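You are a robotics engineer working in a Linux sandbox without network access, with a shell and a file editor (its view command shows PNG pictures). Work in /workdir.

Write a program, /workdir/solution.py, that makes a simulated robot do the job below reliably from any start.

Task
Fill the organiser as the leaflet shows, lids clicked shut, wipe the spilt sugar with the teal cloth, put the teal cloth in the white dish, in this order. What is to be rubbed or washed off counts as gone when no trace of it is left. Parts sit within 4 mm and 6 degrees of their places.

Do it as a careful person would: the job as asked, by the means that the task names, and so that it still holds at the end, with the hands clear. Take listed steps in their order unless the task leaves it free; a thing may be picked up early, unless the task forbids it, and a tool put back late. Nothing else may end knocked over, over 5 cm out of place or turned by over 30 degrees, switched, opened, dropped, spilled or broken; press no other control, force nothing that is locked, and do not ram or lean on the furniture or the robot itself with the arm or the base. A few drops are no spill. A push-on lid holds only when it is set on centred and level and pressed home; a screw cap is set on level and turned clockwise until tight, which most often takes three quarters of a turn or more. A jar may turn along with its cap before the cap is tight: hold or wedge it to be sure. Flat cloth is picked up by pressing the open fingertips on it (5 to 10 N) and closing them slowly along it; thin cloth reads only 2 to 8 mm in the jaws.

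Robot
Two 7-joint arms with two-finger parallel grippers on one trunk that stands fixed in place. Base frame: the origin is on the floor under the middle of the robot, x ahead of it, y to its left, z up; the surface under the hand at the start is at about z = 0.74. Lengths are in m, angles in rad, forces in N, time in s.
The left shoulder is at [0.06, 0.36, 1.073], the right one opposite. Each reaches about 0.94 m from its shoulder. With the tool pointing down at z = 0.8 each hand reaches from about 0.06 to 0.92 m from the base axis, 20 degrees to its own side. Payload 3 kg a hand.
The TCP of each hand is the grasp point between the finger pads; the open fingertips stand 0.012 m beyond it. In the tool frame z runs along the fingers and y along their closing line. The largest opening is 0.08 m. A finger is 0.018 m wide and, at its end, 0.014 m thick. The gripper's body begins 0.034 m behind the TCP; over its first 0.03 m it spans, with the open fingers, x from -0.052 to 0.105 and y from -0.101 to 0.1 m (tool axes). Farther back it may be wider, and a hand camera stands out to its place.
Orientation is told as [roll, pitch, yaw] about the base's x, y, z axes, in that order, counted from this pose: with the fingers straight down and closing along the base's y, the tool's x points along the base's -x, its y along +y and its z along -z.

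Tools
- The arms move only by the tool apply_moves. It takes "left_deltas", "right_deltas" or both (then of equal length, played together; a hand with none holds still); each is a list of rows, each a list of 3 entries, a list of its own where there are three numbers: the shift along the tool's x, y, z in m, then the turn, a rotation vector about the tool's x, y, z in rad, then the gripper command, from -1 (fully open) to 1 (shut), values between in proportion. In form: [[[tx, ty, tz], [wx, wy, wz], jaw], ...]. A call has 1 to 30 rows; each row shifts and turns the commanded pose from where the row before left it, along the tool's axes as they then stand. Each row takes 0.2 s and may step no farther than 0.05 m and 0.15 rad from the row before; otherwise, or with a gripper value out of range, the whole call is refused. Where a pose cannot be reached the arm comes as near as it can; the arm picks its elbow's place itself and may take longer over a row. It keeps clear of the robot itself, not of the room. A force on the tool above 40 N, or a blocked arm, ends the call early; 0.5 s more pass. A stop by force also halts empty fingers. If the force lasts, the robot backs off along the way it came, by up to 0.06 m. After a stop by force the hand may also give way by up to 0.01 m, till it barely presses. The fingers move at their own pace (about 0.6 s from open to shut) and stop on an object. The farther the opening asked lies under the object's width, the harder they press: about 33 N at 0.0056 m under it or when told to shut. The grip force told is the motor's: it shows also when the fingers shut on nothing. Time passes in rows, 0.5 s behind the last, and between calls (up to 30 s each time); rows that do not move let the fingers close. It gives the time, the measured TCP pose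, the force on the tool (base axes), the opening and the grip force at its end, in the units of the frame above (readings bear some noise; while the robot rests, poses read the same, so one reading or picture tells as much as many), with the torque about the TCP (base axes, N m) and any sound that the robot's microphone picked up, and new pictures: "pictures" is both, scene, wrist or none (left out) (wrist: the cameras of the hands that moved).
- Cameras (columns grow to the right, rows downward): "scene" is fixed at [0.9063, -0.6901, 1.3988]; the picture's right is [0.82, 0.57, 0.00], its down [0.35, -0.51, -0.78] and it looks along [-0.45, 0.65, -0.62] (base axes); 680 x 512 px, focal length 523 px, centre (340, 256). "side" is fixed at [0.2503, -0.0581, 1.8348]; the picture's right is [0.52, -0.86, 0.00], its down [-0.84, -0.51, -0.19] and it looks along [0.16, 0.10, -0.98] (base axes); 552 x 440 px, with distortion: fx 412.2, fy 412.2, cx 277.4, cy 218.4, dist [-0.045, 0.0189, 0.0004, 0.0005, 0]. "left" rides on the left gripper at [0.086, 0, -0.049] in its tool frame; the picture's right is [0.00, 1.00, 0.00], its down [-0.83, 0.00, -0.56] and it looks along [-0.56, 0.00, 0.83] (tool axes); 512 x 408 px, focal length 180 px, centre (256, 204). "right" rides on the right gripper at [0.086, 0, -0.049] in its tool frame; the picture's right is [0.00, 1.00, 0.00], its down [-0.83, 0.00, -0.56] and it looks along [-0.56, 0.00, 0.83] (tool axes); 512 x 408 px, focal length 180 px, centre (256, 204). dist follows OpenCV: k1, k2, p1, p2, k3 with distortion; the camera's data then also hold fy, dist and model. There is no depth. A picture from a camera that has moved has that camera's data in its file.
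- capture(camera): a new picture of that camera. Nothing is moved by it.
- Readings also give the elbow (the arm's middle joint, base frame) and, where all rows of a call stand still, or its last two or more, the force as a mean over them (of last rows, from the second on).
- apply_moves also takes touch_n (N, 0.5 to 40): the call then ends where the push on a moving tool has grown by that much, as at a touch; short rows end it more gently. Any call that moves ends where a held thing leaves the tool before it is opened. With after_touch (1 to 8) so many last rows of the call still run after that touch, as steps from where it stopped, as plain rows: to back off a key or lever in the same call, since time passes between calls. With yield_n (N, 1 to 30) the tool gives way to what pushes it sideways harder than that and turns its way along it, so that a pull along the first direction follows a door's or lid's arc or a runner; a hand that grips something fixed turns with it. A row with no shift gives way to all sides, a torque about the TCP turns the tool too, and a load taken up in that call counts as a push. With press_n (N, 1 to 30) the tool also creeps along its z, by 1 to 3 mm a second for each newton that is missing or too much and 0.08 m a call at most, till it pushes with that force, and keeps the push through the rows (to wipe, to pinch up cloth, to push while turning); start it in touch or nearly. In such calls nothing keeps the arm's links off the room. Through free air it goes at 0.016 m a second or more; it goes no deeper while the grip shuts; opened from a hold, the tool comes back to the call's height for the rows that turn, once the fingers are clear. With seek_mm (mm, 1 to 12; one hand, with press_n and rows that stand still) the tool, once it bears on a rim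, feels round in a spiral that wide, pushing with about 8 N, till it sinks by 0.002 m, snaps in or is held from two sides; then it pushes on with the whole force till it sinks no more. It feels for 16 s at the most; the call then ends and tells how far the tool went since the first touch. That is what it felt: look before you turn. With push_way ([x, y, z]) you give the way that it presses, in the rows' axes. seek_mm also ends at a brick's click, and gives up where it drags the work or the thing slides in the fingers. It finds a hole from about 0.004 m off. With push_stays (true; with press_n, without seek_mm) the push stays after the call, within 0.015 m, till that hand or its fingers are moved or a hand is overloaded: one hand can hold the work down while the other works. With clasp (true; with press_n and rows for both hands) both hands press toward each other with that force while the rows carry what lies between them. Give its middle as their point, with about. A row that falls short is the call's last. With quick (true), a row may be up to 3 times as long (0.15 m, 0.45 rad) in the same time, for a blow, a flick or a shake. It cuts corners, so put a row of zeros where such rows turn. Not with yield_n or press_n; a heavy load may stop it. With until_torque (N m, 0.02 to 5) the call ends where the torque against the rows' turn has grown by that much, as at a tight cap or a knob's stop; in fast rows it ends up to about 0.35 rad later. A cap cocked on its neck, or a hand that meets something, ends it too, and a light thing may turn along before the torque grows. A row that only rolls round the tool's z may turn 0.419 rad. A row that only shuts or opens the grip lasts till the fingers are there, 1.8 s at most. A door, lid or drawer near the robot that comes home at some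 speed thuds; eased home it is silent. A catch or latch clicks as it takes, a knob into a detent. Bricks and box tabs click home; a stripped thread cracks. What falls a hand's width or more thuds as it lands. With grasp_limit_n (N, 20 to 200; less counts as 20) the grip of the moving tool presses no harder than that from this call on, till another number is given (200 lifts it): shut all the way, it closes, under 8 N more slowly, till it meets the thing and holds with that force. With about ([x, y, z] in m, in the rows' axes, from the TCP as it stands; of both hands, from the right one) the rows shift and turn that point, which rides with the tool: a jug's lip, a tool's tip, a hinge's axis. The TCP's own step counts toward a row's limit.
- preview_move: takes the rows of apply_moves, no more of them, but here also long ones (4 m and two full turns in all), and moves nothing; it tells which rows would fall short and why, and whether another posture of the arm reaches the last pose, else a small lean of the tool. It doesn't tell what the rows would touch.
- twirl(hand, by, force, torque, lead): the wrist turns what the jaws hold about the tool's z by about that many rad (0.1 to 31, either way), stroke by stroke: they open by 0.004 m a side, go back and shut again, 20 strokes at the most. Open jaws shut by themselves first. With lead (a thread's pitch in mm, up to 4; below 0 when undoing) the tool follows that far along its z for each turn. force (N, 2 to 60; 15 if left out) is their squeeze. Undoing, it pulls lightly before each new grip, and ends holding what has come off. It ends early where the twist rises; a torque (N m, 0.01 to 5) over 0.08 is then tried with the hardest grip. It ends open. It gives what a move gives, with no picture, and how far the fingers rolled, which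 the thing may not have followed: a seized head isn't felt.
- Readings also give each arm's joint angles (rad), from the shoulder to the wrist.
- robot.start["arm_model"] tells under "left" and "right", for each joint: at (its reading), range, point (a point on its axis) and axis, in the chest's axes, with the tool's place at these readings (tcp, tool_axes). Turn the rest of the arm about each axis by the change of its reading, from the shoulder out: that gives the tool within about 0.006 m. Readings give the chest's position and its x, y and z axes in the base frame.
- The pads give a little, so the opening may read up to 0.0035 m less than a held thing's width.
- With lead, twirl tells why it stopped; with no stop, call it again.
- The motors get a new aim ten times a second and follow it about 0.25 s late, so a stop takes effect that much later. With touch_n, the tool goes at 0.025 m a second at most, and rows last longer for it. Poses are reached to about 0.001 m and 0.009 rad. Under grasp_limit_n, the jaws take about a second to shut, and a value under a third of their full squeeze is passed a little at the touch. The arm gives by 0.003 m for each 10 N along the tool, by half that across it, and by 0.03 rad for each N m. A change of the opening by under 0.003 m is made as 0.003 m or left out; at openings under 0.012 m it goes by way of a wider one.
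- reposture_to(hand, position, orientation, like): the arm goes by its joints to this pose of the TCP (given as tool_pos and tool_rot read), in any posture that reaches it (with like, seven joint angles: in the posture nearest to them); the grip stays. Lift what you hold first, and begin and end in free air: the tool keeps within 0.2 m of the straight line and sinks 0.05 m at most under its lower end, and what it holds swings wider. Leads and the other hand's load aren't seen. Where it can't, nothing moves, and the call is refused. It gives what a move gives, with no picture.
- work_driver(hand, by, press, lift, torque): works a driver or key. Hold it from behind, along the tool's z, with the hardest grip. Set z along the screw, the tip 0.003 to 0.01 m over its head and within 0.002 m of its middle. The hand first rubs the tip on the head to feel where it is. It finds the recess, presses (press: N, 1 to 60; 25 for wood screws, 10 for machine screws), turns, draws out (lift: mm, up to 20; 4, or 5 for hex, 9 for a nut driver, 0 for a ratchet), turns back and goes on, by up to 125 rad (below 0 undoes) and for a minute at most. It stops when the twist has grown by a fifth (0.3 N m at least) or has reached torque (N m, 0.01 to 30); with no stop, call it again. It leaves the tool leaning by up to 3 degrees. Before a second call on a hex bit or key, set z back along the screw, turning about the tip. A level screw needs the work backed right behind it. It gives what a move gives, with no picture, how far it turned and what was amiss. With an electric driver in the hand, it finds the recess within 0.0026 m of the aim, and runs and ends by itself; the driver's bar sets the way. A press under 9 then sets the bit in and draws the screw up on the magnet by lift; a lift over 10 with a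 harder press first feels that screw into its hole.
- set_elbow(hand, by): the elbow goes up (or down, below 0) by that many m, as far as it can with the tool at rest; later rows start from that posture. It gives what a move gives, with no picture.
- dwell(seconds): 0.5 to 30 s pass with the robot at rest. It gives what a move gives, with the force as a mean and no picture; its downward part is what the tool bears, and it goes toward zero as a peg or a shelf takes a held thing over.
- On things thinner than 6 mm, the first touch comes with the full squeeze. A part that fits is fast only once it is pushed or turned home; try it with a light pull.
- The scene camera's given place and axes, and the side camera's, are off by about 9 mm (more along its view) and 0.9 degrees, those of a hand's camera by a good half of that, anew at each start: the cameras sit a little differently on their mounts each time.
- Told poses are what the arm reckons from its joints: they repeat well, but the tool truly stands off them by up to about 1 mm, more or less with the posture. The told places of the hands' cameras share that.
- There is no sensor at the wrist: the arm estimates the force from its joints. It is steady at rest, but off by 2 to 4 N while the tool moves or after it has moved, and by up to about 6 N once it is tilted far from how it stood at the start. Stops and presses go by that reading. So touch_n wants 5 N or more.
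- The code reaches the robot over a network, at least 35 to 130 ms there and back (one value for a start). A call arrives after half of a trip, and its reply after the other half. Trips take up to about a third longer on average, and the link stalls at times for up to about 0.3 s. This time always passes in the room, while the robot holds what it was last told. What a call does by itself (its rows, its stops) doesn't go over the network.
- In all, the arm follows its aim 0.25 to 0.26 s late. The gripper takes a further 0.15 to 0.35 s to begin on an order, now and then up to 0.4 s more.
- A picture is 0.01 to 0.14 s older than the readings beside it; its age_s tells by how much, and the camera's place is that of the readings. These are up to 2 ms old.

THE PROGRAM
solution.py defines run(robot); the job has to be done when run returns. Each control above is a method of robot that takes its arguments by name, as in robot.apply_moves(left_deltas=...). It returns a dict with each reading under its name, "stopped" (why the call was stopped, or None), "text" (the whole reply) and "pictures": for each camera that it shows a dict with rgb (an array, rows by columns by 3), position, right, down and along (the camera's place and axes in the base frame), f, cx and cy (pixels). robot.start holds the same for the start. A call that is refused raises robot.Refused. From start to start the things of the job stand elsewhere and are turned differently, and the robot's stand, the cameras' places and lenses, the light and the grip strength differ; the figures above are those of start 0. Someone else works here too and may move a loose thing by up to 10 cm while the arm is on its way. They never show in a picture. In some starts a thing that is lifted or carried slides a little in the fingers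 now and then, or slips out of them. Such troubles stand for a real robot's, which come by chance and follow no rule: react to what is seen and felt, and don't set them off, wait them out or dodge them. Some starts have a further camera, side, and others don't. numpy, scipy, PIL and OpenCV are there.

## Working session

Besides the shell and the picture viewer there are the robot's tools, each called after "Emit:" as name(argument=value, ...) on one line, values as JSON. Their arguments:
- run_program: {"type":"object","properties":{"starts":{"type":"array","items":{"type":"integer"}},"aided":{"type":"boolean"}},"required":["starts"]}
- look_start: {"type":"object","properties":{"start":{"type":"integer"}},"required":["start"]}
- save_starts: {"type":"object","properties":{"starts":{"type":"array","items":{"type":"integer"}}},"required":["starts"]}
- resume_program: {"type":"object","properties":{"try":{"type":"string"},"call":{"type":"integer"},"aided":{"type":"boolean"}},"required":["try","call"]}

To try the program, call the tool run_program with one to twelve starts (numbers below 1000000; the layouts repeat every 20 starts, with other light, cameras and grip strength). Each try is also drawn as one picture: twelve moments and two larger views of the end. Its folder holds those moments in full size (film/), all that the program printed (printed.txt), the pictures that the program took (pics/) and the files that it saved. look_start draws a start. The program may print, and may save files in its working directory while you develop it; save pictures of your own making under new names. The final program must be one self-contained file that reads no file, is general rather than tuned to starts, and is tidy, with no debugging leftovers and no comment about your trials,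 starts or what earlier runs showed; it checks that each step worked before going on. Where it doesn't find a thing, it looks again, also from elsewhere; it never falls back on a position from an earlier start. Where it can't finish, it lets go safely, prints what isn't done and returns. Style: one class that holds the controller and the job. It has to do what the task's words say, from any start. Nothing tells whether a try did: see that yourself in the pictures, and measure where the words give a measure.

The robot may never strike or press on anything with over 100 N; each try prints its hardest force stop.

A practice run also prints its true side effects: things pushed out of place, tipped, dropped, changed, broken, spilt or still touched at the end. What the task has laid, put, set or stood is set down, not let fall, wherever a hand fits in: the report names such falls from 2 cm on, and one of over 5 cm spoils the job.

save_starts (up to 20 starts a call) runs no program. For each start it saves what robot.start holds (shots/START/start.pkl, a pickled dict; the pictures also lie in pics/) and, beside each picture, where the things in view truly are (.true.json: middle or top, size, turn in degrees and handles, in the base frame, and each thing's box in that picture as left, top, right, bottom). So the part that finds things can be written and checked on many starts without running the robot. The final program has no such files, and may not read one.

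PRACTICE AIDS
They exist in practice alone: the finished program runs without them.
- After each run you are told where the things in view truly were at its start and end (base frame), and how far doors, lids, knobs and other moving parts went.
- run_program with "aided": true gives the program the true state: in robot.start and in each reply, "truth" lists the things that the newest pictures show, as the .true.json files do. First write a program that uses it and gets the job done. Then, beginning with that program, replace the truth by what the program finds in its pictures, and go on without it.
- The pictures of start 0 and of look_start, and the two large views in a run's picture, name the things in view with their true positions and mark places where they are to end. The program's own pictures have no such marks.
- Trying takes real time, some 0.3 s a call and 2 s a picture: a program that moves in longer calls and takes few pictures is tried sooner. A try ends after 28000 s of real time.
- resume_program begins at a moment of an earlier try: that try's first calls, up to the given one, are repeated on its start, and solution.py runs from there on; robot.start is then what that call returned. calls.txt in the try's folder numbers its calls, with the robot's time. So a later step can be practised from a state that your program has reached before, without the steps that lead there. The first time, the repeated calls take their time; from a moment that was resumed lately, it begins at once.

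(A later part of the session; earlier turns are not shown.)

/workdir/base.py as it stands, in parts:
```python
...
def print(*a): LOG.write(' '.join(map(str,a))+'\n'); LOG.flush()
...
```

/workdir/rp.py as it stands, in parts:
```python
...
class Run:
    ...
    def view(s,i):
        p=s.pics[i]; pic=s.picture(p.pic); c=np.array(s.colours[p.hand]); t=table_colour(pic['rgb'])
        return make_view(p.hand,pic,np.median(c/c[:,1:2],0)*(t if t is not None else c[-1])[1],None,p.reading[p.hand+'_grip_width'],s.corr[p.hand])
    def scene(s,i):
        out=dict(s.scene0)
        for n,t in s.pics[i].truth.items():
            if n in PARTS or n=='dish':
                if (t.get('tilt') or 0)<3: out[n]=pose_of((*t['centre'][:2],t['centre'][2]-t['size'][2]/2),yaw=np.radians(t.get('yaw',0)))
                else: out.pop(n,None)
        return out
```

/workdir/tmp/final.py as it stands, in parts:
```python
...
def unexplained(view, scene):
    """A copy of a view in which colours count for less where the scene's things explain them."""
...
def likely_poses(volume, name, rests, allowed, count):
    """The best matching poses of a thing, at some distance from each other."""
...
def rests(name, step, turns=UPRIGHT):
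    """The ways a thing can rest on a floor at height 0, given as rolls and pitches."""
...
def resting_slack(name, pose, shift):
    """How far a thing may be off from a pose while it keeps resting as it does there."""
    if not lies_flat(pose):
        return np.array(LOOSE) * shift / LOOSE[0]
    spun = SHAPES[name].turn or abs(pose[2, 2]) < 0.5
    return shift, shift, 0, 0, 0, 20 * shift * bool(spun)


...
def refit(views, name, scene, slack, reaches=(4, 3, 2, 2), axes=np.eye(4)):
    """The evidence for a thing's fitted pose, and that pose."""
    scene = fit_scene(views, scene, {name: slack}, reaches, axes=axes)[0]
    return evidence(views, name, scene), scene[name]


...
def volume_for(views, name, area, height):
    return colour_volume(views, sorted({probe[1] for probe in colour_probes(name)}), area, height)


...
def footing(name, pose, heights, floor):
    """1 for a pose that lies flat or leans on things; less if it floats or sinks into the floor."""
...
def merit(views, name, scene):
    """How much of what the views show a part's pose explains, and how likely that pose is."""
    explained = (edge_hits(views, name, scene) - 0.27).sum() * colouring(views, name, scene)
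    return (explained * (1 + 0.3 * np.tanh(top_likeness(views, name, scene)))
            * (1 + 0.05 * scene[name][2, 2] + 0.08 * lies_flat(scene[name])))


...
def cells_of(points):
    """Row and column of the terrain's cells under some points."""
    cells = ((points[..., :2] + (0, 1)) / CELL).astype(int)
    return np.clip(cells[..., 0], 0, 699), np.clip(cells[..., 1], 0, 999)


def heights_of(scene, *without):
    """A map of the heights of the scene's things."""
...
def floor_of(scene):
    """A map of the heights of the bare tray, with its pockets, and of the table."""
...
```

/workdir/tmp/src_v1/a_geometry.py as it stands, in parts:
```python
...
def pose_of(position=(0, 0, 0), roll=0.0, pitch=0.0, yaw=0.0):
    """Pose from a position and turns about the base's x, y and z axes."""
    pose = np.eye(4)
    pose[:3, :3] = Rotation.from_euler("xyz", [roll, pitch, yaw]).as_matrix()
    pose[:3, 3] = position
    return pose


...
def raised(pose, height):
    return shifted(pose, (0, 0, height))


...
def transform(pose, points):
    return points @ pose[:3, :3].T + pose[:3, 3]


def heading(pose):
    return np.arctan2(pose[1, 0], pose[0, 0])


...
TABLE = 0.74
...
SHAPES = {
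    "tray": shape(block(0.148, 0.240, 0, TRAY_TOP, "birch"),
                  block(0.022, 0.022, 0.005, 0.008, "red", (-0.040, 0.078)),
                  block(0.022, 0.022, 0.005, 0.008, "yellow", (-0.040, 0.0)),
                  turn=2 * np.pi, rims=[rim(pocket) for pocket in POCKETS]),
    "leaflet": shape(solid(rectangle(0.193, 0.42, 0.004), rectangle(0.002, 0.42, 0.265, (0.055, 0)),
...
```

```bash
cd /workdir; cat src/b_vision.py | sed -n 1,330p
```

```text
# ------------------------------------------------------------------------- pictures

TABLE_COLOUR = np.array([147.0, 110.0, 41.0])
COLOURS = {  # RGB in light and in shade, in a picture that is balanced on the table top
    "wood": ((145, 106, 30), (150, 113, 45), (160, 127, 62), (100, 73, 22)),
    "birch": ((92, 71, 40), (119, 100, 67), (161, 140, 98), (70, 56, 34)),
    "white": ((102, 90, 73), (115, 107, 94), (136, 139, 135), (185, 189, 184)),
    "tissue": ((114, 108, 96), (101, 147, 162), (140, 148, 148), (141, 171, 182), (196, 205, 208),
               (70, 100, 110)),
    "black": ((12, 12, 12), (22, 18, 14), (25, 25, 24), (42, 44, 45)),
    "peach": ((121, 87, 54), (112, 94, 69), (105, 95, 78), (130, 97, 69)),
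    "dark": ((41, 29, 11), (47, 32, 7), (42, 33, 20), (45, 39, 33)),
    "amber": ((88, 51, 9), (88, 54, 22), (89, 61, 38), (62, 37, 10)),
    "yellow": ((125, 101, 19), (163, 140, 37), (179, 157, 61)),
    "red": ((85, 25, 20), (123, 32, 29), (125, 46, 44), (151, 70, 69)),
    "green": ((35, 52, 27), (47, 54, 27), (41, 65, 38)),
    "teal": ((20, 71, 74), (19, 90, 95), (13, 45, 44), (35, 95, 98)),
}
CHANNEL = {colour: index for index, colour in enumerate(COLOURS)}
WORKSPACE = np.array([(0.15, -0.85), (1.25, 0.85)])
VOXEL = 0.006
FIXED = (0, 0, 0, 0, 0, 0)


def colour_features(rgb):
    """Two hues and a brightness, each in units of its usual scatter."""
    red, green, blue = np.moveaxis(np.log(np.asarray(rgb, np.float32) + 20), -1, 0)
    return np.stack([(red - green) / 0.04, (blue - green) / 0.1, (red + green + blue) / 0.75], -1)


def colour_odds(image):
    """For each pixel and colour, how well it fits as against the best fitting one (0 to 255)."""
    swatches = colour_features(np.vstack(list(COLOURS.values())))
    owners = np.repeat(np.eye(len(COLOURS), dtype=np.float32),
                       [len(shades) for shades in COLOURS.values()], axis=0)
    features = colour_features(image).reshape(-1, 3)
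    squares = (features ** 2).sum(axis=1)[:, None] - 2 * features @ swatches.T
    likeness = np.square(np.square(6 / (6 + squares + (swatches ** 2).sum(axis=1)))) @ owners
    odds = likeness / (likeness.max(axis=1, keepdims=True) + 1e-4)
    return np.uint8(255 * odds).reshape(*image.shape[:2], -1)


def table_colour(rgb):
    """The median colour of a picture's wooden pixels, or None if it has too few."""
    red, green, blue = np.moveaxis(rgb.astype(float), -1, 0)
    wooden = (red > 40) & (blue < 0.5 * red) & (green > 0.6 * red) & (green < 0.92 * red)
    return np.median(rgb[wooden], axis=0) if wooden.sum() > 2000 else None


def make_view(hand, picture, balance, tool, opening, mount):
    """A hand camera's picture with all that is needed to measure in it."""
    told = pose_of(picture["position"])
    told[:3, :3] = Rotation.from_matrix(
        np.column_stack([picture["right"], picture["down"], picture["along"]])).as_matrix()
    image = cv2.GaussianBlur(picture["rgb"].astype(np.float32), (0, 0), 0.6)
    image *= np.float32(TABLE_COLOUR / balance)
    view = SimpleNamespace(hand=hand, told=told, pose=told, tool=tool, opening=opening,
                           image=image, odds=colour_odds(image), focal=picture["f"],
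                           centre=np.array([picture["cx"], picture["cy"]]) - 0.5)
    correct_view(view, mount)
    return view


def correct_view(view, mount):
    """Place a view's camera and tool, and mask what the hand covers.

    mount: the true camera and the tool in the told camera's frame, or None if not known yet.
    """
    if mount:
        view.pose, view.tool = view.told @ mount.camera, view.told @ mount.tool
    view.clear = np.ones(view.image.shape[:2], np.float32)
    covers = [transform(finger, piece.corners)
              for finger in finger_poses(view.opening) for piece in FINGER] + [PALM.points]
    for points in covers:
        pixels = project(view, transform(view.tool, points))
        paint(view.clear, pixels[pixels[:, 1] > 0], 0, 4 if mount else 20)


def paint(mask, pixels, value, margin):
    """Fill the convex outline of some pixels, and a margin round it."""
    outline = cv2.convexHull(pixels.round().astype(np.int32))
    cv2.fillConvexPoly(mask, outline, value)
    cv2.polylines(mask, [outline], True, value, 2 * margin + 1)


def project(view, points):
    """Pixels of points; those behind the camera land far outside the picture."""
    local = transform(inverse(view.pose), points)
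    pixels = view.centre + view.focal * local[..., :2] / np.maximum(local[..., 2:], 1e-3)
    return np.where(local[..., 2:] > 0.01, pixels, -1e4).astype(np.float32)


def sample(image, pixels):
    """An image's values at a two-dimensional array of pixels; zero outside it."""
    return cv2.remap(image, pixels.astype(np.float32), None, cv2.INTER_LINEAR)


def hidden(points, eye, name, pose, margin):
    """Which points a thing, grown by the margin, hides from the eye."""
    model = SHAPES[name]
    points, eye = transform(inverse(pose), points), transform(inverse(pose), eye)
    near = np.linalg.norm(np.cross(unit(points - eye), model.centre - eye), axis=1)
    near = np.flatnonzero(near < model.radius + 0.003)
    result = np.zeros(len(points), bool)
    for piece in model.solids if len(near) else ():
        normals, offsets = piece.planes[:, :3], piece.planes[:, 3] - margin
        start, end = points[near] @ normals.T + offsets, normals @ eye + offsets
        crossing = start / (start - end + 1e-12)
        enter = np.where(start > end, crossing, 0).max(axis=1, initial=0)
        leave = np.where(start < end, crossing, 1).min(axis=1, initial=1)
        result[near] |= enter < leave
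    return result


def in_sight(view, points, scene, own=None):
    """Which points the view shows, past the hand and past the things of the scene."""
    shown = sample(view.clear, project(view, points)[None])[0] > 0.99
    for name, pose in scene.items():
        shown[shown] = ~hidden(points[shown], view.pose[:3, 3], name, pose,
                               -0.0007 if name == own else 0.0005)
    return shown


# --------------------------------------------------------------- searching by colour

def unexplained(view, scene):
    """A copy of a view in which colours count for less where the scene's things explain them."""
    explained = np.zeros(view.clear.shape, np.uint8)
    for name, pose in scene.items():
        for piece in SHAPES[name].solids:
            pixels = project(view, transform(pose, piece.corners))
            if piece.colour and np.abs(pixels).max() < 5000:
                mask = np.zeros_like(explained)
                paint(mask, pixels, 1, 2)
                explained = np.maximum(explained, mask * view.odds[..., CHANNEL[piece.colour]])
    odds = np.uint8(view.odds * (1 - explained[..., None] * np.float32(0.5 / 255)))
    return SimpleNamespace(**{**vars(view), "odds": odds})


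def colour_volume(views, colours, area, height):
    """For each voxel over an area, the mean odds of some colours over the views that show it."""
    axes = [np.arange(start, end, VOXEL)
            for start, end in zip((*area.min(axis=0), TABLE), (*area.max(axis=0), TABLE + height))]
    grid = np.stack(np.meshgrid(*axes, indexing="ij"), axis=-1).astype(np.float32)
    total = np.zeros((len(grid), grid[0].size // 3, len(colours) + 1), np.float32)
    for view in views:
        layers = np.dstack([*(view.odds[..., CHANNEL[colour]] * view.clear / 255
                              for colour in colours), view.clear])
        total += sample(layers, project(view, grid.reshape(len(grid), -1, 3)))
    odds = (total[..., :-1] / (total[..., -1:] + 0.05)).reshape(*grid.shape[:3], -1)
    return SimpleNamespace(grid=grid[:, :, 0], odds={
        colour: odds[..., index].transpose(2, 0, 1).copy() for index, colour in enumerate(colours)})


def table_outline(views):
    """The corners of the smallest rectangle round the largest wooden patch."""
    volume = colour_volume(views, ["wood"], WORKSPACE, VOXEL / 2)
    wood = np.uint8(volume.odds["wood"][0] > 0.7)
    _, labels, stats, _ = cv2.connectedComponentsWithStats(cv2.erode(wood, None))
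    if len(stats) < 2:
        raise RuntimeError("the table was not found")
    patch = volume.grid[labels == 1 + stats[1:, cv2.CC_STAT_AREA].argmax()]
    return cv2.boxPoints(cv2.minAreaRect(np.float32(1000 * patch[:, :2]))) / 1000


def inset(outline, points):
    """How far points lie inside a convex outline, seen from above."""
    sides = ConvexHull(outline).equations
    return -(points[..., :2] @ sides[:, :2].T + sides[:, 2]).max(axis=-1)


@functools.cache
def colour_probes(name):
    """Points where a thing makes a colour likely (weight over 0) or unlikely (under 0)."""
    if name == "leaflet":
        return [(along_loop(rectangle(0.193 + 0.02 * sign, 0.42 + 0.02 * sign, 0), 0.01)[0],
                 "wood", sign) for sign in (-1, 1)]
    probes = []
    pieces = [piece for piece in SHAPES[name].solids if piece.colour]
    for piece in pieces:
        body = piece.points[:200] - 0.002 * piece.normals[:200]
        shell = piece.points[:200] + 0.011 * piece.normals[:200]
        for other in SHAPES[name].solids:
            shell = shell[(shell @ other.planes[:, :3].T + other.planes[:, 3]).max(axis=1) > 0.006]
        probes += [(body, piece.colour, 1 / len(pieces)), (shell, piece.colour, -0.7 / len(pieces))]
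    return probes


def colour_match(volume, probes, rest):
    """How well a thing that rests like this matches the volume, at each of its places."""
    rows, columns = volume.grid.shape[:2]
    score = np.zeros((rows, columns), np.float32)
    for points, colour, weight in probes:
        odds = volume.odds[colour]
        cells = np.round(transform(rest, points) / VOXEL).astype(int)
        cells = cells[(cells[:, 2] >= 0) & (cells[:, 2] < len(odds))
                      & (np.abs(cells[:, :2]) < (rows, columns)).all(axis=1)]
        for row, column, layer in cells:
            source = odds[layer, max(0, row):rows + row, max(0, column):columns + column]
            score[max(0, -row):rows - row, max(0, -column):columns - column] += (
                source * np.float32(weight / len(cells)))
    return score


def likely_poses(volume, name, rests, allowed, count):
    """The best matching poses of a thing, at some distance from each other."""
    probes = colour_probes(name)
    scores = np.stack([colour_match(volume, probes, rest) for rest in rests]) * allowed
    poses = []
    while len(poses) < count and scores.max() > 0.03:
        rest, row, column = np.unravel_index(scores.argmax(), scores.shape)
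        poses.append(shifted(rests[rest], volume.grid[row, column]))
        distance = np.linalg.norm(volume.grid - volume.grid[row, column], axis=-1)
        scores[:, distance < 0.5 * SHAPES[name].radius] = 0
    return poses


def tumbled_poses(volume, name, count):
    """Well matching poses of a thing that may lie any way round, found by random climbing."""
    model, generator = SHAPES[name], np.random.default_rng(0)

    def match(middles, turns):
        score = 0
        for points, colour, weight in colour_probes(name):
            cells = ((points[:100] - model.centre) @ turns.inv().as_matrix() + middles[:, None]
                     - volume.grid[0, 0]) / VOXEL
            odds = map_coordinates(volume.odds[colour], cells[..., [2, 0, 1]].T, order=1)
            score += weight * odds.mean(axis=0)
        return score

    chances = sum(volume.odds.values()).astype(float) ** 4 + 1e-9
    draws = generator.choice(chances.size, 4000, p=chances.ravel() / chances.sum())
    cells = np.unravel_index(draws, chances.shape)
    middles = volume.grid[0, 0] + VOXEL * np.column_stack(cells)[:, [1, 2, 0]]
    turns = Rotation.random(len(middles), random_state=0)
    best = match(middles, turns).argsort()[-40:]
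    for spread in np.geomspace(0.5, 0.06, 10):
        steps = spread * generator.normal(size=(len(best), 30, 6))
        steps[:, 0] = 0
        steps, copies = steps.reshape(-1, 6), np.repeat(best, 30)
        middles = middles[copies] + 0.03 * steps[:, :3]
        turns = Rotation.from_rotvec(steps[:, 3:]) * turns[copies]
        scores = match(middles, turns)
        best = scores.reshape(-1, 30).argmax(axis=1) + 30 * np.arange(len(best))
    poses = []
    for index in best[(-scores[best]).argsort()]:
        middle = small_motion(np.r_[middles[index], turns[index].as_rotvec()])
        pose = middle @ pose_of(-model.centre)
        if len(poses) < count and all(difference(name, pose, other) > 0.012 for other in poses):
            poses.append(pose)
    return poses


def difference(name, pose, other):
    """How far a thing's points lie apart at most in two poses, apart from turns that don't show."""
    model, change = SHAPES[name], inverse(pose) @ other
    hidden_turn = heading(change) - (model.turn and wrapped(heading(change), model.turn))
    change = change @ pose_of(yaw=-hidden_turn)
    return np.linalg.norm(transform(change, model.points[::5]) - model.points[::5], axis=1).max()


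# ----------------------------------------------------------------- fitting by edges

def visible_edges(view, name, scene):
    """Samples of the edges of a thing that a view shows, with their colour channels.

    The channel is -1 where the edge isn't part of the outline of a coloured solid.
    """
    model, pose = SHAPES[name], scene[name]
    eye = transform(inverse(pose), view.pose[:3, 3])
    found, channels = [], []
    for edges, colour in ([(piece.edges, piece.colour) for piece in model.solids]
                          + [(edges, None) for edges in model.rims]):
        facing = np.einsum("nij,nj->ni", edges[:, 2:], unit(eye - edges[:, 0]))
        outline = facing.prod(axis=1) < 0
        crease = (facing.min(axis=1) > 0.2) & ((edges[:, 2] * edges[:, 3]).sum(axis=1) < 0.7)
        found.append(edges[outline | crease])
        channels.append(np.where(outline, CHANNEL.get(colour, -1), -1)[outline | crease])
    surface = [edges[:, 0] for edges in found]
    if (hollow := model.hollow) and hollow.facing * (eye - hollow.mouth[0])[2] > 0:
        points = hollow.inside[:, 0]
        shares = (hollow.mouth[0] - points)[:, 2:] / (eye - points)[:, 2:]
        crossings = points + shares * (eye - points)
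        through = inset(hollow.mouth[:, :2], crossings) > 0.001
        found.append(hollow.inside[through])
        channels.append(np.full(through.sum(), -1))
        surface.append(crossings[through])
    shown = in_sight(view, transform(pose, np.vstack(surface)), scene, own=name)
    return np.vstack(found)[shown], np.concatenate(channels)[shown]


def match_edges(view, name, scene, reach):
    """Look for a thing's edges within some pixels of where the scene has them."""
    edges, channels = visible_edges(view, name, scene)
    if len(edges) < 8:
        return None
    pose = scene[name]
    points = transform(pose, edges[:, 0])
    pixels = project(view, points)
    along = unit(project(view, transform(pose, edges[:, 0] + 0.001 * edges[:, 1])) - pixels)
    outward = project(view, transform(pose, edges[:, 0] + 0.001 * (edges[:, 2] + edges[:, 3])))
    normals = along[:, ::-1] * (1, -1)
    normals *= np.where(((outward - pixels) * normals).sum(axis=1) < 0, -1, 1)[:, None]

    offsets = np.arange(-2 * reach - 4, 2 * reach + 5) / 2
    line = pixels[:, None] + offsets[:, None] * normals[:, None]
    profile = sum(sample(view.image, line + side * along[:, None]) for side in (-1, 0, 1)) / 3
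    slope = np.linalg.norm(profile[:, 4:] - profile[:, :-4], axis=-1)[:, 1:-1]
    strength = slope[:, 1:-1] / (profile[:, 4:-4].mean(axis=-1) + 40)
    odds = sample(view.odds, line)[np.arange(len(line)), :, channels] / 255
    strength *= np.where(channels[:, None] < 0, 0.5,
                         0.3 + np.maximum(0, odds[:, :-8] - odds[:, 8:]))
    strength *= (slope[:, 1:-1] >= slope[:, :-2]) & (slope[:, 1:-1] >= slope[:, 2:])
    strength *= (sample(view.clear, line[:, 4:-4]) > 0.99)
    strength /= strength + 0.12

    offsets = offsets[4:-4]
    best = (strength * np.exp(-(offsets / reach) ** 2)).argmax(axis=1)
    rows = np.arange(len(best))
    before, peak, after = (slope[rows, best + step] for step in range(3))
    fraction = np.clip((after - before) / (2 * (2 * peak - before - after) + 1e-6), -0.5, 0.5)
    local = transform(inverse(view.pose), points)
    gradient = np.column_stack([normals, -(normals * local[:, :2]).sum(axis=1) / local[:, 2]])
    return SimpleNamespace(points=points, shift=offsets[best] + fraction / 2,
                           strength=strength[rows, best],
                           gradient=gradient * view.focal / local[:, 2:] @ view.pose[:3, :3].T)
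```

```bash
cd /workdir && cat src/b_vision.py | sed -n 331,540p; cat tmp/ff.py; ls runs/045_start94/pics | sed -n 25,36p
```

```text
def edge_rates(match, frame):
    """How the edges move in the picture as the thing shifts and turns in a frame."""
    gradient = match.gradient @ frame[:3, :3]
    return np.hstack([gradient, np.cross(transform(inverse(frame), match.points), gradient)])


def robust_step(rates, shifts, strengths, slack, taken, scale):
    """The step that best explains the edges' shifts, held back by the slack of each unknown."""
    rates, step = rates * slack, np.zeros(len(slack))
    taken = taken / np.where(slack > 0, slack, 1)
    for widening in (3, 1.5, 1, 1):
        misses = (shifts - rates @ step) / (scale * widening)
        weighted = rates.T * (strengths ** 2 / (1 + misses ** 2) ** 2)
        step = np.linalg.solve(weighted @ rates + np.eye(len(slack)), weighted @ shifts - taken)
    return step * slack


def edge_hits(views, name, scene):
    """For each sample of a thing's edges in each view, how plainly it shows in place."""
    return np.concatenate([np.zeros(10), *(
        match.strength * np.exp(-match.shift ** 2 / 2)
        for view in views if (match := match_edges(view, name, scene, 2)))])


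def colouring(views, name, scene):
    """The share of a thing's surface that has its colour in the views."""
    pose, hits = scene[name], [np.zeros(5)]
    for view, piece in itertools.product(views, SHAPES[name].solids):
        points, normals = transform(pose, piece.points[:600]), piece.normals[:600] @ pose[:3, :3].T
        points = points[(normals * unit(view.pose[:3, 3] - points)).sum(axis=1) > 0.25]
        if piece.colour and len(points):
            odds = sample(view.odds, project(view, points)[None])[0, :, CHANNEL[piece.colour]]
            hits.append(odds[in_sight(view, points, scene, own=name)] / 255)
    return np.concatenate(hits).mean()


def fit_scene(views, scene, slacks, reaches, camera_slack=FIXED, axes=np.eye(4)):
    """Move some things of a scene till their edges lie on those in the views.

    slacks: for each such thing, how far it may be off along and about the axes. With a
    camera_slack the camera moves on its mount as well. Returns the scene and that move.
    """
    scene, camera = dict(scene), np.eye(4)
    views = [SimpleNamespace(**vars(view)) for view in views]
    slack = np.concatenate([camera_slack, *slacks.values()], dtype=float)
    taken = np.zeros(len(slack))
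    for reach in reaches:
        frames = [shifted(axes, transform(scene[name], SHAPES[name].centre) - axes[:3, 3])
                  for name in slacks]
        rates, matches = [], []
        for view, (index, name) in itertools.product(views, enumerate(slacks)):
            if match := match_edges(view, name, scene, reach):
                rows = np.zeros((len(match.shift), len(slacks) + 1, 6))
                rows[:, 0] = -edge_rates(match, view.pose)
                rows[:, 1 + index] = edge_rates(match, frames[index])
                rates.append(rows.reshape(len(rows), -1))
                matches.append(match)
        if not matches:
            break
        step = robust_step(np.vstack(rates), np.concatenate([match.shift for match in matches]),
                           np.concatenate([match.strength for match in matches]),
                           slack, taken, reach / 3)
        taken += step
        camera_motion, *motions = map(small_motion, step.reshape(-1, 6))
        camera = camera @ camera_motion
        for view in views:
            view.pose = view.pose @ camera_motion
        for name, frame, motion in zip(slacks, frames, motions):
            scene[name] = frame @ motion @ inverse(frame) @ scene[name]
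    return scene, camera


# ------------------------------------------------------------------ finding things

UPRIGHT = ((0, 0),)
TOPPLED = ((np.pi / 2, 0), (0, np.pi / 2), (np.pi, 0))
LOOSE = (0.008, 0.008, 0.008, 0.2, 0.2, 0.2)
FAINT, CONVINCING, SURE = 0.2, 0.35, 0.52


def rests(name, step, turns=UPRIGHT):
    """The ways a thing can rest on a floor at height 0, given as rolls and pitches."""
    poses = []
    for roll, pitch in turns:
        period = (SHAPES[name].turn or step) if np.sin(roll + pitch) ** 2 < 0.5 else 2 * np.pi
        for yaw in np.arange(0, period - 0.01, step):
            pose = pose_of(roll=roll, pitch=pitch, yaw=yaw)
            middle = transform(pose, SHAPES[name].centre)
            lowest = transform(pose, SHAPES[name].points)[:, 2].min()
            poses.append(shifted(pose, (-middle[0], -middle[1], -lowest)))
    return poses


def lies_flat(pose):
    return max(np.abs(pose[2, :3]).max(), 1 - abs(pose[2, 2])) > 0.9995


def resting_slack(name, pose, shift):
    """How far a thing may be off from a pose while it keeps resting as it does there."""
    if not lies_flat(pose):
        return np.array(LOOSE) * shift / LOOSE[0]
    spun = SHAPES[name].turn or abs(pose[2, 2]) < 0.5
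    return shift, shift, 0, 0, 0, 20 * shift * bool(spun)


def evidence(views, name, scene):
    """How well the views bear out a thing's pose: about 1 where it plainly shows there."""
    hits = edge_hits(views, name, scene)
    return hits.mean() * colouring(views, name, scene) / SHAPES[name].contrast


def refit(views, name, scene, slack, reaches=(4, 3, 2, 2), axes=np.eye(4)):
    """The evidence for a thing's fitted pose, and that pose."""
    scene = fit_scene(views, scene, {name: slack}, reaches, axes=axes)[0]
    return evidence(views, name, scene), scene[name]


def open_ground(volume, views, scene, table, height):
    """Which of a volume's places lie over the table and show at this height in two views."""
    places = volume.grid.reshape(-1, 3) + (0, 0, height)
    seen = sum(np.concatenate([in_sight(view, part, scene) for part in np.array_split(places, 4)])
               .astype(int) for view in views)
    return (seen.reshape(volume.grid.shape[:2]) >= 2) & (inset(table, volume.grid) > 0.005)


def volume_for(views, name, area, height):
    return colour_volume(views, sorted({probe[1] for probe in colour_probes(name)}), area, height)


def find_standing(views, name, scene, table, area):
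    """Evidence and pose for each place in an area where a thing may be standing on the table."""
    volume = volume_for(views, name, area, 0.01 + SHAPES[name].height * (name != "leaflet"))
    if name in ("tray", "leaflet"):
        facing = [pose_of(yaw=yaw) for yaw in np.arange(-0.7, 0.71, 0.035)]
        poses = likely_poses(volume, name, facing, inset(table, volume.grid) > 0.06, 4)
        reaches = (8, 6, 4, 3, 2)
    else:
        allowed = open_ground(volume, views, scene, table, 0.005)
        poses = likely_poses(volume, name, rests(name, np.pi / 18), allowed, 8)
        reaches = (4, 3, 2, 2)
    return [refit(views, name, {**scene, name: pose}, resting_slack(name, pose, 0.01), reaches)
            for pose in poses]


def find_fallen(views, name, scene, table, area):
    """Evidence and pose for the likeliest way in which a dropped part rests in an area."""
    def fitted(pose, shift, reaches):
        return refit(views, name, {**scene, name: pose}, resting_slack(name, pose, shift), reaches)

    def loosened(poses):
        for pose in poses:
            yield (fit := refit(views, name, {**scene, name: pose}, LOOSE, (9, 7, 5, 4, 3, 2, 2)))
            if (level := levelled(name, fit[1], heights)) is not None:
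                yield fitted(level, 0.002, (3, 2))

    def best(fits):
        kept = []
        for score, pose in sorted(fits, key=lambda fit: -merit(views, name, {**scene, name: fit[1]})
                                  * footing(name, fit[1], heights, floor)):
            if all(difference(name, pose, other) > 0.006 for _, other in kept):
                kept.append((score, pose))
        return kept[:3]

    volume, heights, floor = volume_for(views, name, area, 0.2), heights_of(scene), floor_of(scene)
    allowed = open_ground(volume, views, scene, table, 0.03)
    allowed &= heights[cells_of(volume.grid)] < TABLE + 0.001
    seat, generator = seat_of(scene, name), np.random.default_rng(0)
    fits = [fitted(seat, 0.001, (4, 3, 2, 2))]
    for turn in UPRIGHT + TOPPLED:
        poses = likely_poses(volume, name, rests(name, np.pi / 12, (turn,)), allowed, 3)
        fits += [fitted(pose, 0.01, (6, 4, 3, 2)) for pose in poses]
    fits += loosened([seat, *(rolled(name, pose, quarters) for quarters, pose in itertools.product(
        range(4), tumbled_poses(volume, name, 4)))])
    for spread in (0, 1, 1, 0.5):
        fits = best(fits)
        fits += loosened([rolled(name, pose, quarters, spread * generator.normal(size=6) * LOOSE)
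                          for _, pose in fits for quarters in (0, 0, 1, 2, 3)])
    score, pose = best(fits)[0]
    return [(score * footing(name, pose, heights, floor), pose)]


def footing(name, pose, heights, floor):
    """1 for a pose that lies flat or leans on things; less if it floats or sinks into the floor."""
    points = transform(pose, SHAPES[name].points)
    below = heights[cells_of(points)]
    gap = (points[:, 2] - below)[(below > TABLE + 0.001) | lies_flat(pose)].min(initial=1)
    sunk = (floor[cells_of(points)] - points[:, 2]).max()
    return 0.5 + 0.5 * np.exp(-(max(0, gap - 0.002, sunk - 0.002) / 0.004) ** 2)


def merit(views, name, scene):
    """How much of what the views show a part's pose explains, and how likely that pose is."""
    explained = (edge_hits(views, name, scene) - 0.27).sum() * colouring(views, name, scene)
    return (explained * (1 + 0.3 * np.tanh(top_likeness(views, name, scene)))
            * (1 + 0.05 * scene[name][2, 2] + 0.08 * lies_flat(scene[name])))


def top_likeness(views, name, scene):
    """Over 0 where the views show a part's top as its top, under 0 where as another face."""
    pose, total = scene[name], 0
    for view in views if name in TOP_MARKS else ():
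        middle, border, ratio = TOP_MARKS[name]
        points = transform(pose, np.vstack([middle, border]))
        if (pose[:3, 2] @ unit(view.pose[:3, 3] - points[0]) > 0.3
                and in_sight(view, points, scene, own=name).all()):
            red = sample(view.image, project(view, points)[None])[0, :, 0] + 1
            total += 4 * np.log(red[:len(middle)].mean() / red[len(middle):].mean() / ratio)
    return total


# ff.py RUN:name:lastpic[:n] ...   replay a search for a fallen part
exec(open('rp.py').read())
ims=[]
for arg in sys.argv[1:]:
    run,name,last,*n=arg.split(':'); last=int(last); idx=range(last+1-int(n[0] if n else 4),last+1)
    R=Run(run.replace('_','_start')); sc=R.scene(last); sc.pop(name,None); V=[R.view(i) for i in idx]; t=R.pics[last].truth[name]
    j=Job(R.robot()); j.scene=sc; j.table=R.table; j.searches[name]=1
    c=np.array(t['centre'])[:2]+(0.03,-0.02); area=c+np.array([[-1],[1]])*(SHAPES[name].radius+0.16)
    t0=time.process_time()
    found=sorted(find_fallen([unexplained(v,sc) for v in V],name,sc,R.table,area),key=lambda e:-e[0]); dt=time.process_time()-t0
    print(arg,'truth',t['centre'],t.get('tilt'),t.get('yaw'),'%.1fs'%dt); shown=[]
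    for s,P in found:
        if len(shown)<int(os.environ.get('N',3)) and all(difference(name,P,Q)>0.003 for Q in shown):
            shown.append(P); print('    %.2f'%s,(transform(P,SHAPES[name].centre)-t['centre'])*1000,'tilt %.0f'%np.degrees(np.arccos(np.clip(P[2,2],-1,1))))
    if j.recognise(name,V,area,FAINT):
        P=j.scene[name]; print('  ->',(transform(P,SHAPES[name].centre)-t['centre'])*1000,'tilt %.0f'%np.degrees(np.arccos(np.clip(P[2,2],-1,1))))
        k=int(np.clip(0.17/SHAPES[name].radius,2,6))
        ims.append(np.hstack([draw(v,j.scene,[name],k,(name,300,300)) for v in (V*4)[:4]]))
if ims: cv2.imwrite('tmp/a.png',np.vstack(ims)[...,::-1])
028_left.json
028_left.png
030_left.json
030_left.png
033_left.json
033_left.png
035_left.json
035_left.png
038_left.json
038_left.png
045_right.json
045_right.png
```

```bash
cd /workdir && sed -n 540,603p src/b_vision.py; python tmp/ff.py 045_94:holder:30; python - <<'E'
exec(open('rp.py').read())
R=Run('045_start94')
ims=[R.view(i).image for i in range(27,31)]
cv2.imwrite('tmp/b.png',np.clip(np.vstack([np.hstack(ims[:2]),np.hstack(ims[2:])])*1.6,0,255).astype(np.uint8)[...,::-1])
E
```

```text
def rolled(name, pose, quarters, jolt=np.zeros(6)):
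    """A thing's pose after some quarter turns about the x axis through its middle, and a jolt."""
    centre = SHAPES[name].centre
    return pose @ pose_of(centre, quarters * np.pi / 2) @ small_motion(jolt) @ pose_of(-centre)


def levelled(name, pose, heights):
    """The pose with a flat side down that is close to a pose, or else None."""
    model, up = SHAPES[name], pose[2, :3]
    flat = np.round(up) if model.turn or abs(up[2]) > 0.5 else unit(up * (1, 1, 0))
    if unit(flat) @ up < 0.99:
        return None
    pose = pose @ small_motion(np.r_[model.centre, np.cross(flat, up)]) @ pose_of(-model.centre)
    points = transform(pose, model.points)
    gap = (points[:, 2] - heights[cells_of(points)]).min()
    return raised(pose, -gap * (abs(gap) < 0.005))


def plan_view(view, centre, size, height, step):
    """The points of a level square round a centre, and their pixels in a view."""
    marks = np.arange(-size / 2, size / 2, step)
    grid = np.stack(np.meshgrid(centre[0] + marks, centre[1] + marks, [height], indexing="ij"), -1)
    return grid[:, :, 0], project(view, grid[:, :, 0])


def find_cloth(views, centre, size):
    """The pose of the largest teal patch near a centre, its x axis along it, or else None."""
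    total = 0
    for view in views:
        grid, pixels = plan_view(view, centre, size, TABLE + 0.012, 0.004)
        teal = view.odds[..., CHANNEL["teal"]] * view.clear / 255
        total += sample(np.dstack([teal, view.clear]), pixels)
    teal = np.uint8(total[..., 0] / (total[..., 1] + 0.05) > 0.65)
    count, labels, stats, _ = cv2.connectedComponentsWithStats(teal)
    if count < 2 or stats[1:, cv2.CC_STAT_AREA].max() < 120:
        return None
    patch = grid[labels == 1 + stats[1:, cv2.CC_STAT_AREA].argmax(), :2]
    _, (length, width), angle = cv2.minAreaRect(np.float32(1000 * patch))
    yaw = np.radians(angle + 90 * (width > length))
    square = max(length, width) < 1.25 * min(length, width)
    return pose_of((*patch.mean(axis=0), TABLE), yaw=wrapped(yaw, np.pi / 2) if square else yaw)


def find_sugar(views, scene, table, centre, size):
    """The points of the bare table near a centre that are pale in every view that shows them."""
    votes, seen = 0, 0
    for view in views:
        grid, pixels = plan_view(view, centre, size, TABLE, 0.0015)
        red, _, blue = np.moveaxis(sample(view.image, pixels), -1, 0)
        pale = np.uint8(np.clip(200 * blue / (red + 10), 0, 255))
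        bare = np.array([in_sight(view, row, scene) for row in grid[::4, ::4]], np.uint8)
        bare = cv2.erode(cv2.resize(bare, pale.shape), None, iterations=6) > 0
        sugar = (pale > 120) | (cv2.subtract(pale, cv2.medianBlur(pale, 15)) > 26)
        votes += bare & (cv2.dilate(np.uint8(sugar), None) > 0)
        seen += bare
    return grid[(votes == seen) & (seen > 0) & (inset(table, grid) > 0.03)]


def largest_cluster(points, link=0.012):
    """The largest group of points that are linked by short steps."""
    near = cKDTree(points).sparse_distance_matrix(cKDTree(points), link)
    labels = connected_components(near, directed=False)[1]
    return points[labels == np.bincount(labels, minlength=1).argmax()]
045_94:holder:30 truth [0.679, 0.129, 0.799] 0 -42.0 9.3s
    0.14 [ 40.5  -23.73 -15.55] tilt 77
```

View /workdir/tmp/b.png

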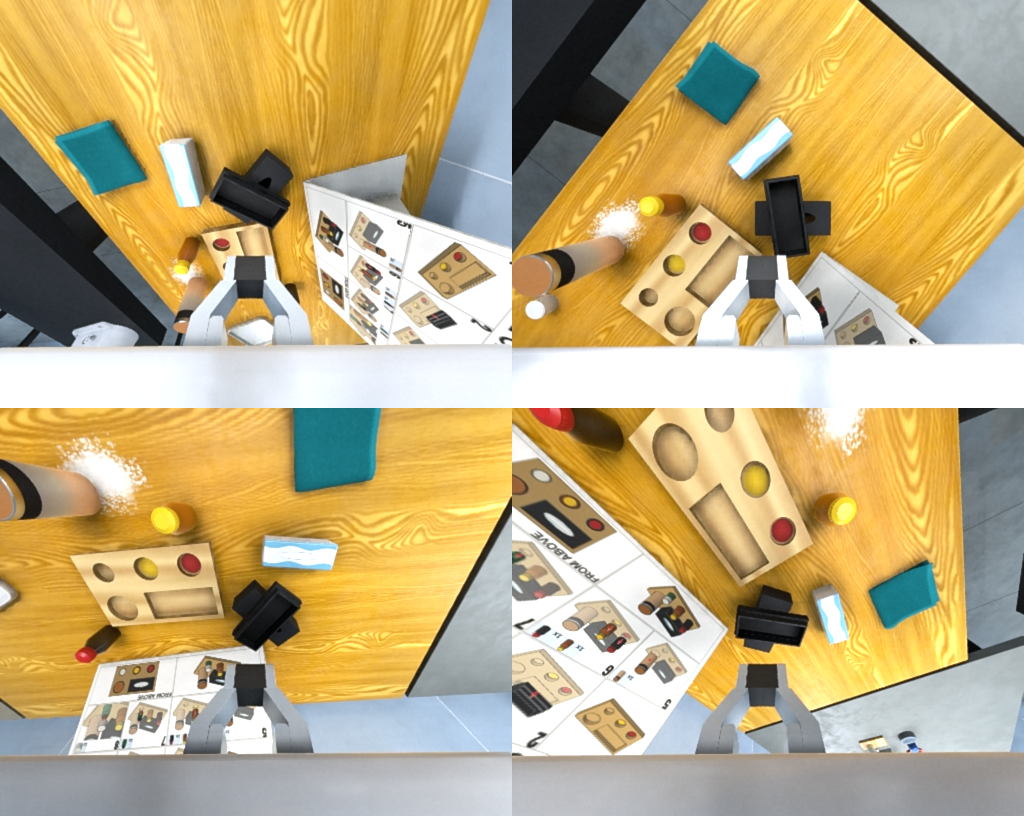

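```bash
cd /workdir && cp -r src tmp/src_045 && python - <<'E'
exec(open('rp.py').read())
R=Run('045_start94'); last=30; sc=R.scene(last); sc.pop('holder'); V=[R.view(i) for i in range(27,31)]
U=[unexplained(v,sc) for v in V]
P=pose_of((0.679,0.129,0.784),yaw=np.radians(-42))
for W in (V,U):
    s,Q=refit(W,'holder',{**sc,'holder':P},resting_slack('holder',P,0.004)); print(s,Q[:3,3],merit(W,'holder',{**sc,'holder':Q}),footing('holder',Q,heights_of(sc),floor_of(sc)))
vol=volume_for(U,'holder',np.array([[.45,-.1],[.9,.35]]),0.2); H=heights_of(sc)[cells_of(vol.grid)]-TABLE
for other in ('tray','cover','pack','holder'):
    if other not in sc: continue
    top=transform(sc[other],SHAPES[other].points)[:,2].max()-TABLE
    for p in likely_poses(vol,'holder',[raised(r,top) for r in rests('holder',np.pi/12)],abs(H-top)<0.002,2):
        print(other,top,p[:3,3],np.degrees(heading(p)),refit(U,'holder',{**sc,'holder':p},resting_slack('holder',p,0.01),(6,4,3,2))[0])
E
cat tmp/ffa.py; sed -n 150,330p src/a_geometry.py
```

```text
0.8295776439522576 [0.68 0.13 0.78] 338.07988717971193 1.0
0.5597218744937799 [0.68 0.13 0.78] 226.99554500345408 1.0
tray 0.01800000953674319 [0.7  0.04 0.76] 74.99999999999999 0.07130785963563119
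tray 0.01800000953674319 [0.8  0.03 0.76] 0.0 0.0017950682684270808
cover 0.04359999999999997 [0.68 0.13 0.78] 135.0 0.5530703021564747
cover 0.04359999999999997 [0.71 0.14 0.78] 74.99999999999999 0.1521395129732284
pack 0.04500000000000004 [0.68 0.13 0.79] 135.0 0.5603668563575276
pack 0.04500000000000004 [0.71 0.14 0.79] 74.99999999999999 0.14309835356466188
# ffa.py RUNPAT... : replay every close search of recorded runs against the truth
exec(open('rp.py').read())
import re
only=os.environ.get('ONLY','').split()
for pat in sys.argv[1:]:
  for d in sorted(glob.glob(f'runs/{pat}*')):
    cases=[]; stack=[]
    for l in open(d+'/log.txt'):
        s=l.strip()
        if s.startswith('> look_closely'): stack.append([s.split()[2],[],0])
        if stack and (m:=re.search(r'#\d+ pic (\d+)',s)): stack[-1][1].append(int(m[1]))
        if stack and s.startswith('< recognise') and not stack[-1][2]:
            stack[-1][2]=1
            if stack[-1][0] in PARTS and stack[-1][1]: cases.append((stack[-1][0],list(stack[-1][1])))
        if s.startswith('< look_closely'): stack.pop()
    if not cases: continue
    R=Run(d[5:]); seen=[]
    for name,idx in cases:
        if only and name not in only: continue
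        last=idx[-1]; t=R.pics[last].truth.get(name)
        key=(name,tuple(t['centre']))
        if seen.count(key)>=1: continue
        seen.append(key)
        sc=R.scene(last); sc.pop(name,None); V=[R.view(i) for i in idx]
        c=np.array(t['centre'])[:2]+(0.03,-0.02); area=c+np.array([[-1],[1]])*(SHAPES[name].radius+0.16)
        t0=time.process_time(); U=[unexplained(v,sc) for v in V]; f=find_fallen(U,name,sc,R.table,area); dt=time.process_time()-t0
        tag='%s:%s:%d:%d'%(d[5:].replace('start',''),name,last,len(idx))
        if not f: print(tag,'NONE BAD'); continue
        s,P=f[0]; e=(transform(P,SHAPES[name].centre)-t['centre'])*1000; tilt=np.degrees(np.arccos(np.clip(P[2,2],-1,1)))
        bad=np.abs(e).max()>3 or abs(tilt-t.get('tilt',0))>7
        if bad or s<0.55 or os.environ.get('ALL'): print(tag,'ev %.2f'%s,e.round(1),'tilt %.0f/%s'%(tilt,t.get('tilt')),'top %.1f'%top_likeness(U,name,{**sc,name:P}),'%.1fs'%dt,'BAD'*int(bad),flush=True)
    return np.vstack([piece.points for piece in solids] + sharp)


def shape(*solids, rims=(), hollow=None, turn=0.0, contrast=0.6):
    """A thing made of solids; it looks the same after a turn by `turn` (0: any turn).

    hollow: the outline of its open top or underside, and a loop that shows through it.
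    contrast: how plainly its edges and colours show in a good picture.
    """
    points = cloud(*solids)
    centre = (points.min(axis=0) + points.max(axis=0)) / 2
    if hollow:
        mouth, inside = hollow
        facing = np.sign(mouth[0, 2] - inside[0, 2])
        hollow = SimpleNamespace(mouth=mouth, inside=rim(inside, facing), facing=facing)
    return SimpleNamespace(
        solids=solids, rims=rims, hollow=hollow, turn=turn, points=points, centre=centre,
        radius=np.linalg.norm(points - centre, axis=1).max(), height=points[:, 2].max(),
        contrast=contrast)


def cruet(body, cap):
    return shape(lathed((0.019, 0), (0.020, 0.003), (0.020, 0.0465), (0.0108, 0.0685), colour=body),
                 lathed((0.0147, 0.0685), (0.0147, 0.082), (0.010, 0.086), colour=cap),
                 contrast=0.38)


TABLE = 0.74
TRAY_TOP = 0.018
POCKET_FLOOR = 0.006
POCKETS = (rectangle(0.061, 0.133, TRAY_TOP, (0.034, 0.043)),
           circle(0.029, TRAY_TOP, (0.034, -0.078)), circle(0.021, TRAY_TOP, (-0.040, 0.078)),
           circle(0.021, TRAY_TOP, (-0.040, 0.0)), circle(0.018, TRAY_TOP, (-0.040, -0.078)))
SHAPES = {
    "tray": shape(block(0.148, 0.240, 0, TRAY_TOP, "birch"),
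                  block(0.022, 0.022, 0.005, 0.008, "red", (-0.040, 0.078)),
                  block(0.022, 0.022, 0.005, 0.008, "yellow", (-0.040, 0.0)),
                  turn=2 * np.pi, rims=[rim(pocket) for pocket in POCKETS]),
    "leaflet": shape(solid(rectangle(0.193, 0.42, 0.004), rectangle(0.002, 0.42, 0.265, (0.055, 0)),
                           colour="white", spacing=0.006), turn=2 * np.pi),
    "dish": shape(solid(*(circle(0.016, z, corner[:2], 16) for z in (0, 0.016)
                          for corner in rectangle(0.138, 0.128, 0)), colour="white"), turn=np.pi),
    "cloth": shape(block(0.11, 0.11, 0, 0.014, "teal"), turn=np.pi),
    "gathered cloth": shape(block(0.13, 0.08, -0.02, 0.04, "teal"), turn=np.pi),
    "holder": shape(block(0.131, 0.059, 0, 0.016, "black"),
                    block(0.123, 0.051, 0.016, 0.0295, "black"), turn=np.pi,
                    rims=(rim(rectangle(0.117, 0.045, 0.0295)),),
                    hollow=(rectangle(0.117, 0.045, 0.0295), rectangle(0.117, 0.045, 0.003))),
    "pack": shape(block(0.1115, 0.0405, 0, 0.045, "tissue"), turn=np.pi),
    "squeezed pack": shape(block(0.1115, 0.0375, 0, 0.045, "tissue"), turn=np.pi),
    "cover": shape(block(0.131, 0.0584, 0, 0.0436, "black"), turn=np.pi,
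                   rims=(rim(circle(0.012, 0.0436) * (3.23, 1, 1)),),
                   hollow=(rectangle(0.125, 0.053, 0), circle(0.012, 0.042) * (3.23, 1, 1))),
    "flask": shape(lathed((0.0265, 0), (0.028, 0.004), (0.028, 0.0945), colour="peach"),
                   lathed((0.028, 0.0945), (0.028, 0.112), colour="black"),
                   lathed((0.028, 0.112), (0.028, 0.120), colour="peach"), contrast=0.46),
    "soy": cruet("dark", "red"),
    "vinegar": cruet("amber", "yellow"),
    "pot": shape(lathed((0.0148, 0), (0.0168, 0.0015), (0.0168, 0.0445), colour="green"),
                 lathed((0.0143, 0.0445), (0.0143, 0.0535), colour="green"),
                 lathed((0.0125, 0.0535), (0.011, 0.061)), contrast=0.38),
    "cap": shape(lathed((0.0175, 0), (0.0175, 0.022), (0.015, 0.024), colour="white"),
                 hollow=(circle(0.0147, 0), circle(0.0147, 0.021))),
}
TOP_MARKS = {  # a top's middle and border, and the least ratio of their shares of red light
    "pack": (circle(0.004, 0.045) * (10, 1, 1),
             along_loop(rectangle(0.1, 0.033, 0.045), 0.008)[0], 1.15),
    "cap": (circle(0.007, 0.024), circle(0.016, 0.024), 0.85),
}

LEAN_STEP = np.pi / 20
FROM_ABOVE = LEAN_STEP * np.arange(-6, 7)
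FROM_ASIDE = LEAN_STEP * np.array([-12, -10, -8, 8, 10, 12])
FROM_BELOW = LEAN_STEP * np.array([-16, -15, -14, 14, 15, 16])
HALF_WAY = LEAN_STEP * np.array([-6, -5, -4, 4, 5, 6])


def grip(depth, width, x=0.0, y=0.0, yaw=0.0, roll=0.0, leans=FROM_ABOVE, cost=0.0):
    """Where a part, turned by the roll, may be taken, the fingertips down to the height `depth`."""
    return SimpleNamespace(depth=depth, width=width, x=x, y=y, yaw=yaw, roll=roll, leans=leans,
                           cost=cost)


def box_grips(name, end, depth, width, depth_from_below):
    """A box is taken across its middle or near an end; at a corner if it lies on its side."""
    length, breadth, height = 2 * SHAPES[name].points.max(axis=0) * (1, 1, 0.5)
    grips = [grip(depth, width)]
    for sign in (-1, 1):
        grips += [grip(depth, width, sign * end, cost=1.5),
                  grip(depth_from_below, breadth, sign * end, leans=FROM_BELOW)]
        grips += [grip(breadth / 2 - 0.019, height, sign * (length / 2 - 0.0065), -height / 2, yaw,
                       np.pi / 2, HALF_WAY) for yaw in (0, np.pi)]
    return grips


def part(seat, grips, sink=TRAY_TOP - POCKET_FLOOR, base="tray", squeeze=40, press=None):
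    """A part's seat in the tray's frame, its grips, and how far it sinks into or over its base.

    For a lid, press is the opening of the fingers with which their tips press it home.
    """
    return SimpleNamespace(seat=pose_of(seat, yaw=np.pi / 2), grips=grips, sink=sink, base=base,
                           squeeze=squeeze, press=press)


WALL_GRIPS = [grip(0.0195, 0.003, x, y, yaw, leans=FROM_ABOVE[3:-3], cost=2.5) for x, y, yaw in (
    (0, 0.024, 0), (0, -0.024, 0), (0.060, 0, np.pi / 2), (-0.060, 0, np.pi / 2))]
CRUET_GRIPS = [grip(0.067, 0.029), grip(0.027, 0.040, leans=FROM_ASIDE)]
PARTS = {  # in the leaflet's order
    "holder": part((0.034, 0.043, POCKET_FLOOR),
                   box_grips("holder", 0.048, 0.0195, 0.051, 0.020) + WALL_GRIPS),
    "pack": part((0.034, 0.043, POCKET_FLOOR + 0.003),
                 box_grips("pack", 0.040, 0.031, 0.041, 0.022),
                 sink=0.027, base="holder", squeeze=20),
    "cover": part((0.034, 0.043, POCKET_FLOOR + 0.016),
                  box_grips("cover", 0.048, 0.018, 0.059, 0.026),
                  sink=0.033, base="holder", press=0.028),
    "flask": part((0.034, -0.078, POCKET_FLOOR),
                  [grip(0.0955, 0.056), grip(0.058, 0.056, leans=FROM_ASIDE)]),
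    "soy": part((-0.040, 0.078, POCKET_FLOOR), CRUET_GRIPS),
    "vinegar": part((-0.040, 0.0, POCKET_FLOOR), CRUET_GRIPS),
    "pot": part((-0.040, -0.078, POCKET_FLOOR),
                [grip(0.029, 0.034), grip(0.024, 0.034, leans=FROM_ASIDE)]),
    "cap": part((-0.040, -0.078, POCKET_FLOOR + 0.0445),
                [grip(0.0058, 0.035), grip(0.012, 0.035, leans=FROM_ASIDE),
                 grip(0.018, 0.035, leans=FROM_BELOW)],
                sink=0.017, base="pot", press=0.0),
}
CLOTH_GRIPS = [grip(0.003, 0.056, leans=[lean], cost=3 * abs(lean)) for lean in FROM_ABOVE[3:-3]]

# ------------------------------------------------------------------------ the robot

HANDS = {"left": 1, "right": -1}
SHOULDERS = {hand: np.array([0.06, 0.36 * side, 1.073]) for hand, side in HANDS.items()}
UPPER_ARM = 0.327
FOREARM = 0.393
FULL_OPENING = 0.08
FINGERTIP = 0.012
PAD_MIDDLE = 0.0035
CAMERA_TILT = 0.597
CAMERA_MOUNT = pose_of((0.086, 0, -0.0492), pitch=-CAMERA_TILT) @ pose_of(yaw=np.pi / 2)
PALM = solid(rectangle(0.044, 0.202, -0.034), rectangle(0.060, 0.204, -0.105), spacing=0.007)
HAND_POINTS = cloud(
    PALM,
    block(0.024, 0.032, -0.080, -0.044, centre=(-0.040, 0)),
    solid(rectangle(0.002, 0.03, -0.046, (0.094, 0)), rectangle(0.036, 0.03, -0.063, (0.091, 0)),
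          rectangle(0.07, 0.014, -0.085, (0.062, 0))),
    solid(rectangle(0.09, 0.18, -0.105), rectangle(0.09, 0.18, -0.150), spacing=0.015))
FINGER = (block(0.018, 0.014, -0.005, FINGERTIP, centre=(0, 0.007)),
          solid(rectangle(0.018, 0.006, -0.005, (0, 0.011)),
                rectangle(0.021, 0.014, -0.022, (0, 0.020)),
                rectangle(0.021, 0.014, -0.036, (0, 0.020))))
FINGER_POINTS = cloud(*FINGER)
WRIST_POINTS = np.vstack([circle(0.07 * np.cos(angle), -0.07 * np.sin(angle), count=12)
                          for angle in (0, 0.5, 1, 1.4)])


def finger_poses(opening):
    """The two fingers' poses in the tool's frame."""
    return pose_of((0, opening / 2, 0)), pose_of((0, -opening / 2, 0), yaw=np.pi)


def tip_depth(lean):
    """How far the fingertips of a leaning hand stand out beyond its TCP, downward."""
    return FINGERTIP * np.cos(lean) + 0.009 * abs(np.sin(lean)) * np.sign(np.cos(lean).round(3))


def hand_points(opening):
    """Points on the hand and its fingers, in the tool's frame."""
    return np.vstack([HAND_POINTS, *(transform(finger, FINGER_POINTS)
                                     for finger in finger_poses(opening))])


def wrist_centre(hand, pose):
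    """About where the arm's wrist is when its tool stands at the pose."""
    along = pose[:3, 2]
    top = pose[:3, 3] - 0.207 * along
    inward = SHOULDERS[hand] - top
    return top + 0.088 * unit(inward - (inward @ along) * along)


def forearm_axis(hand, wrist, offset=0.0):
```

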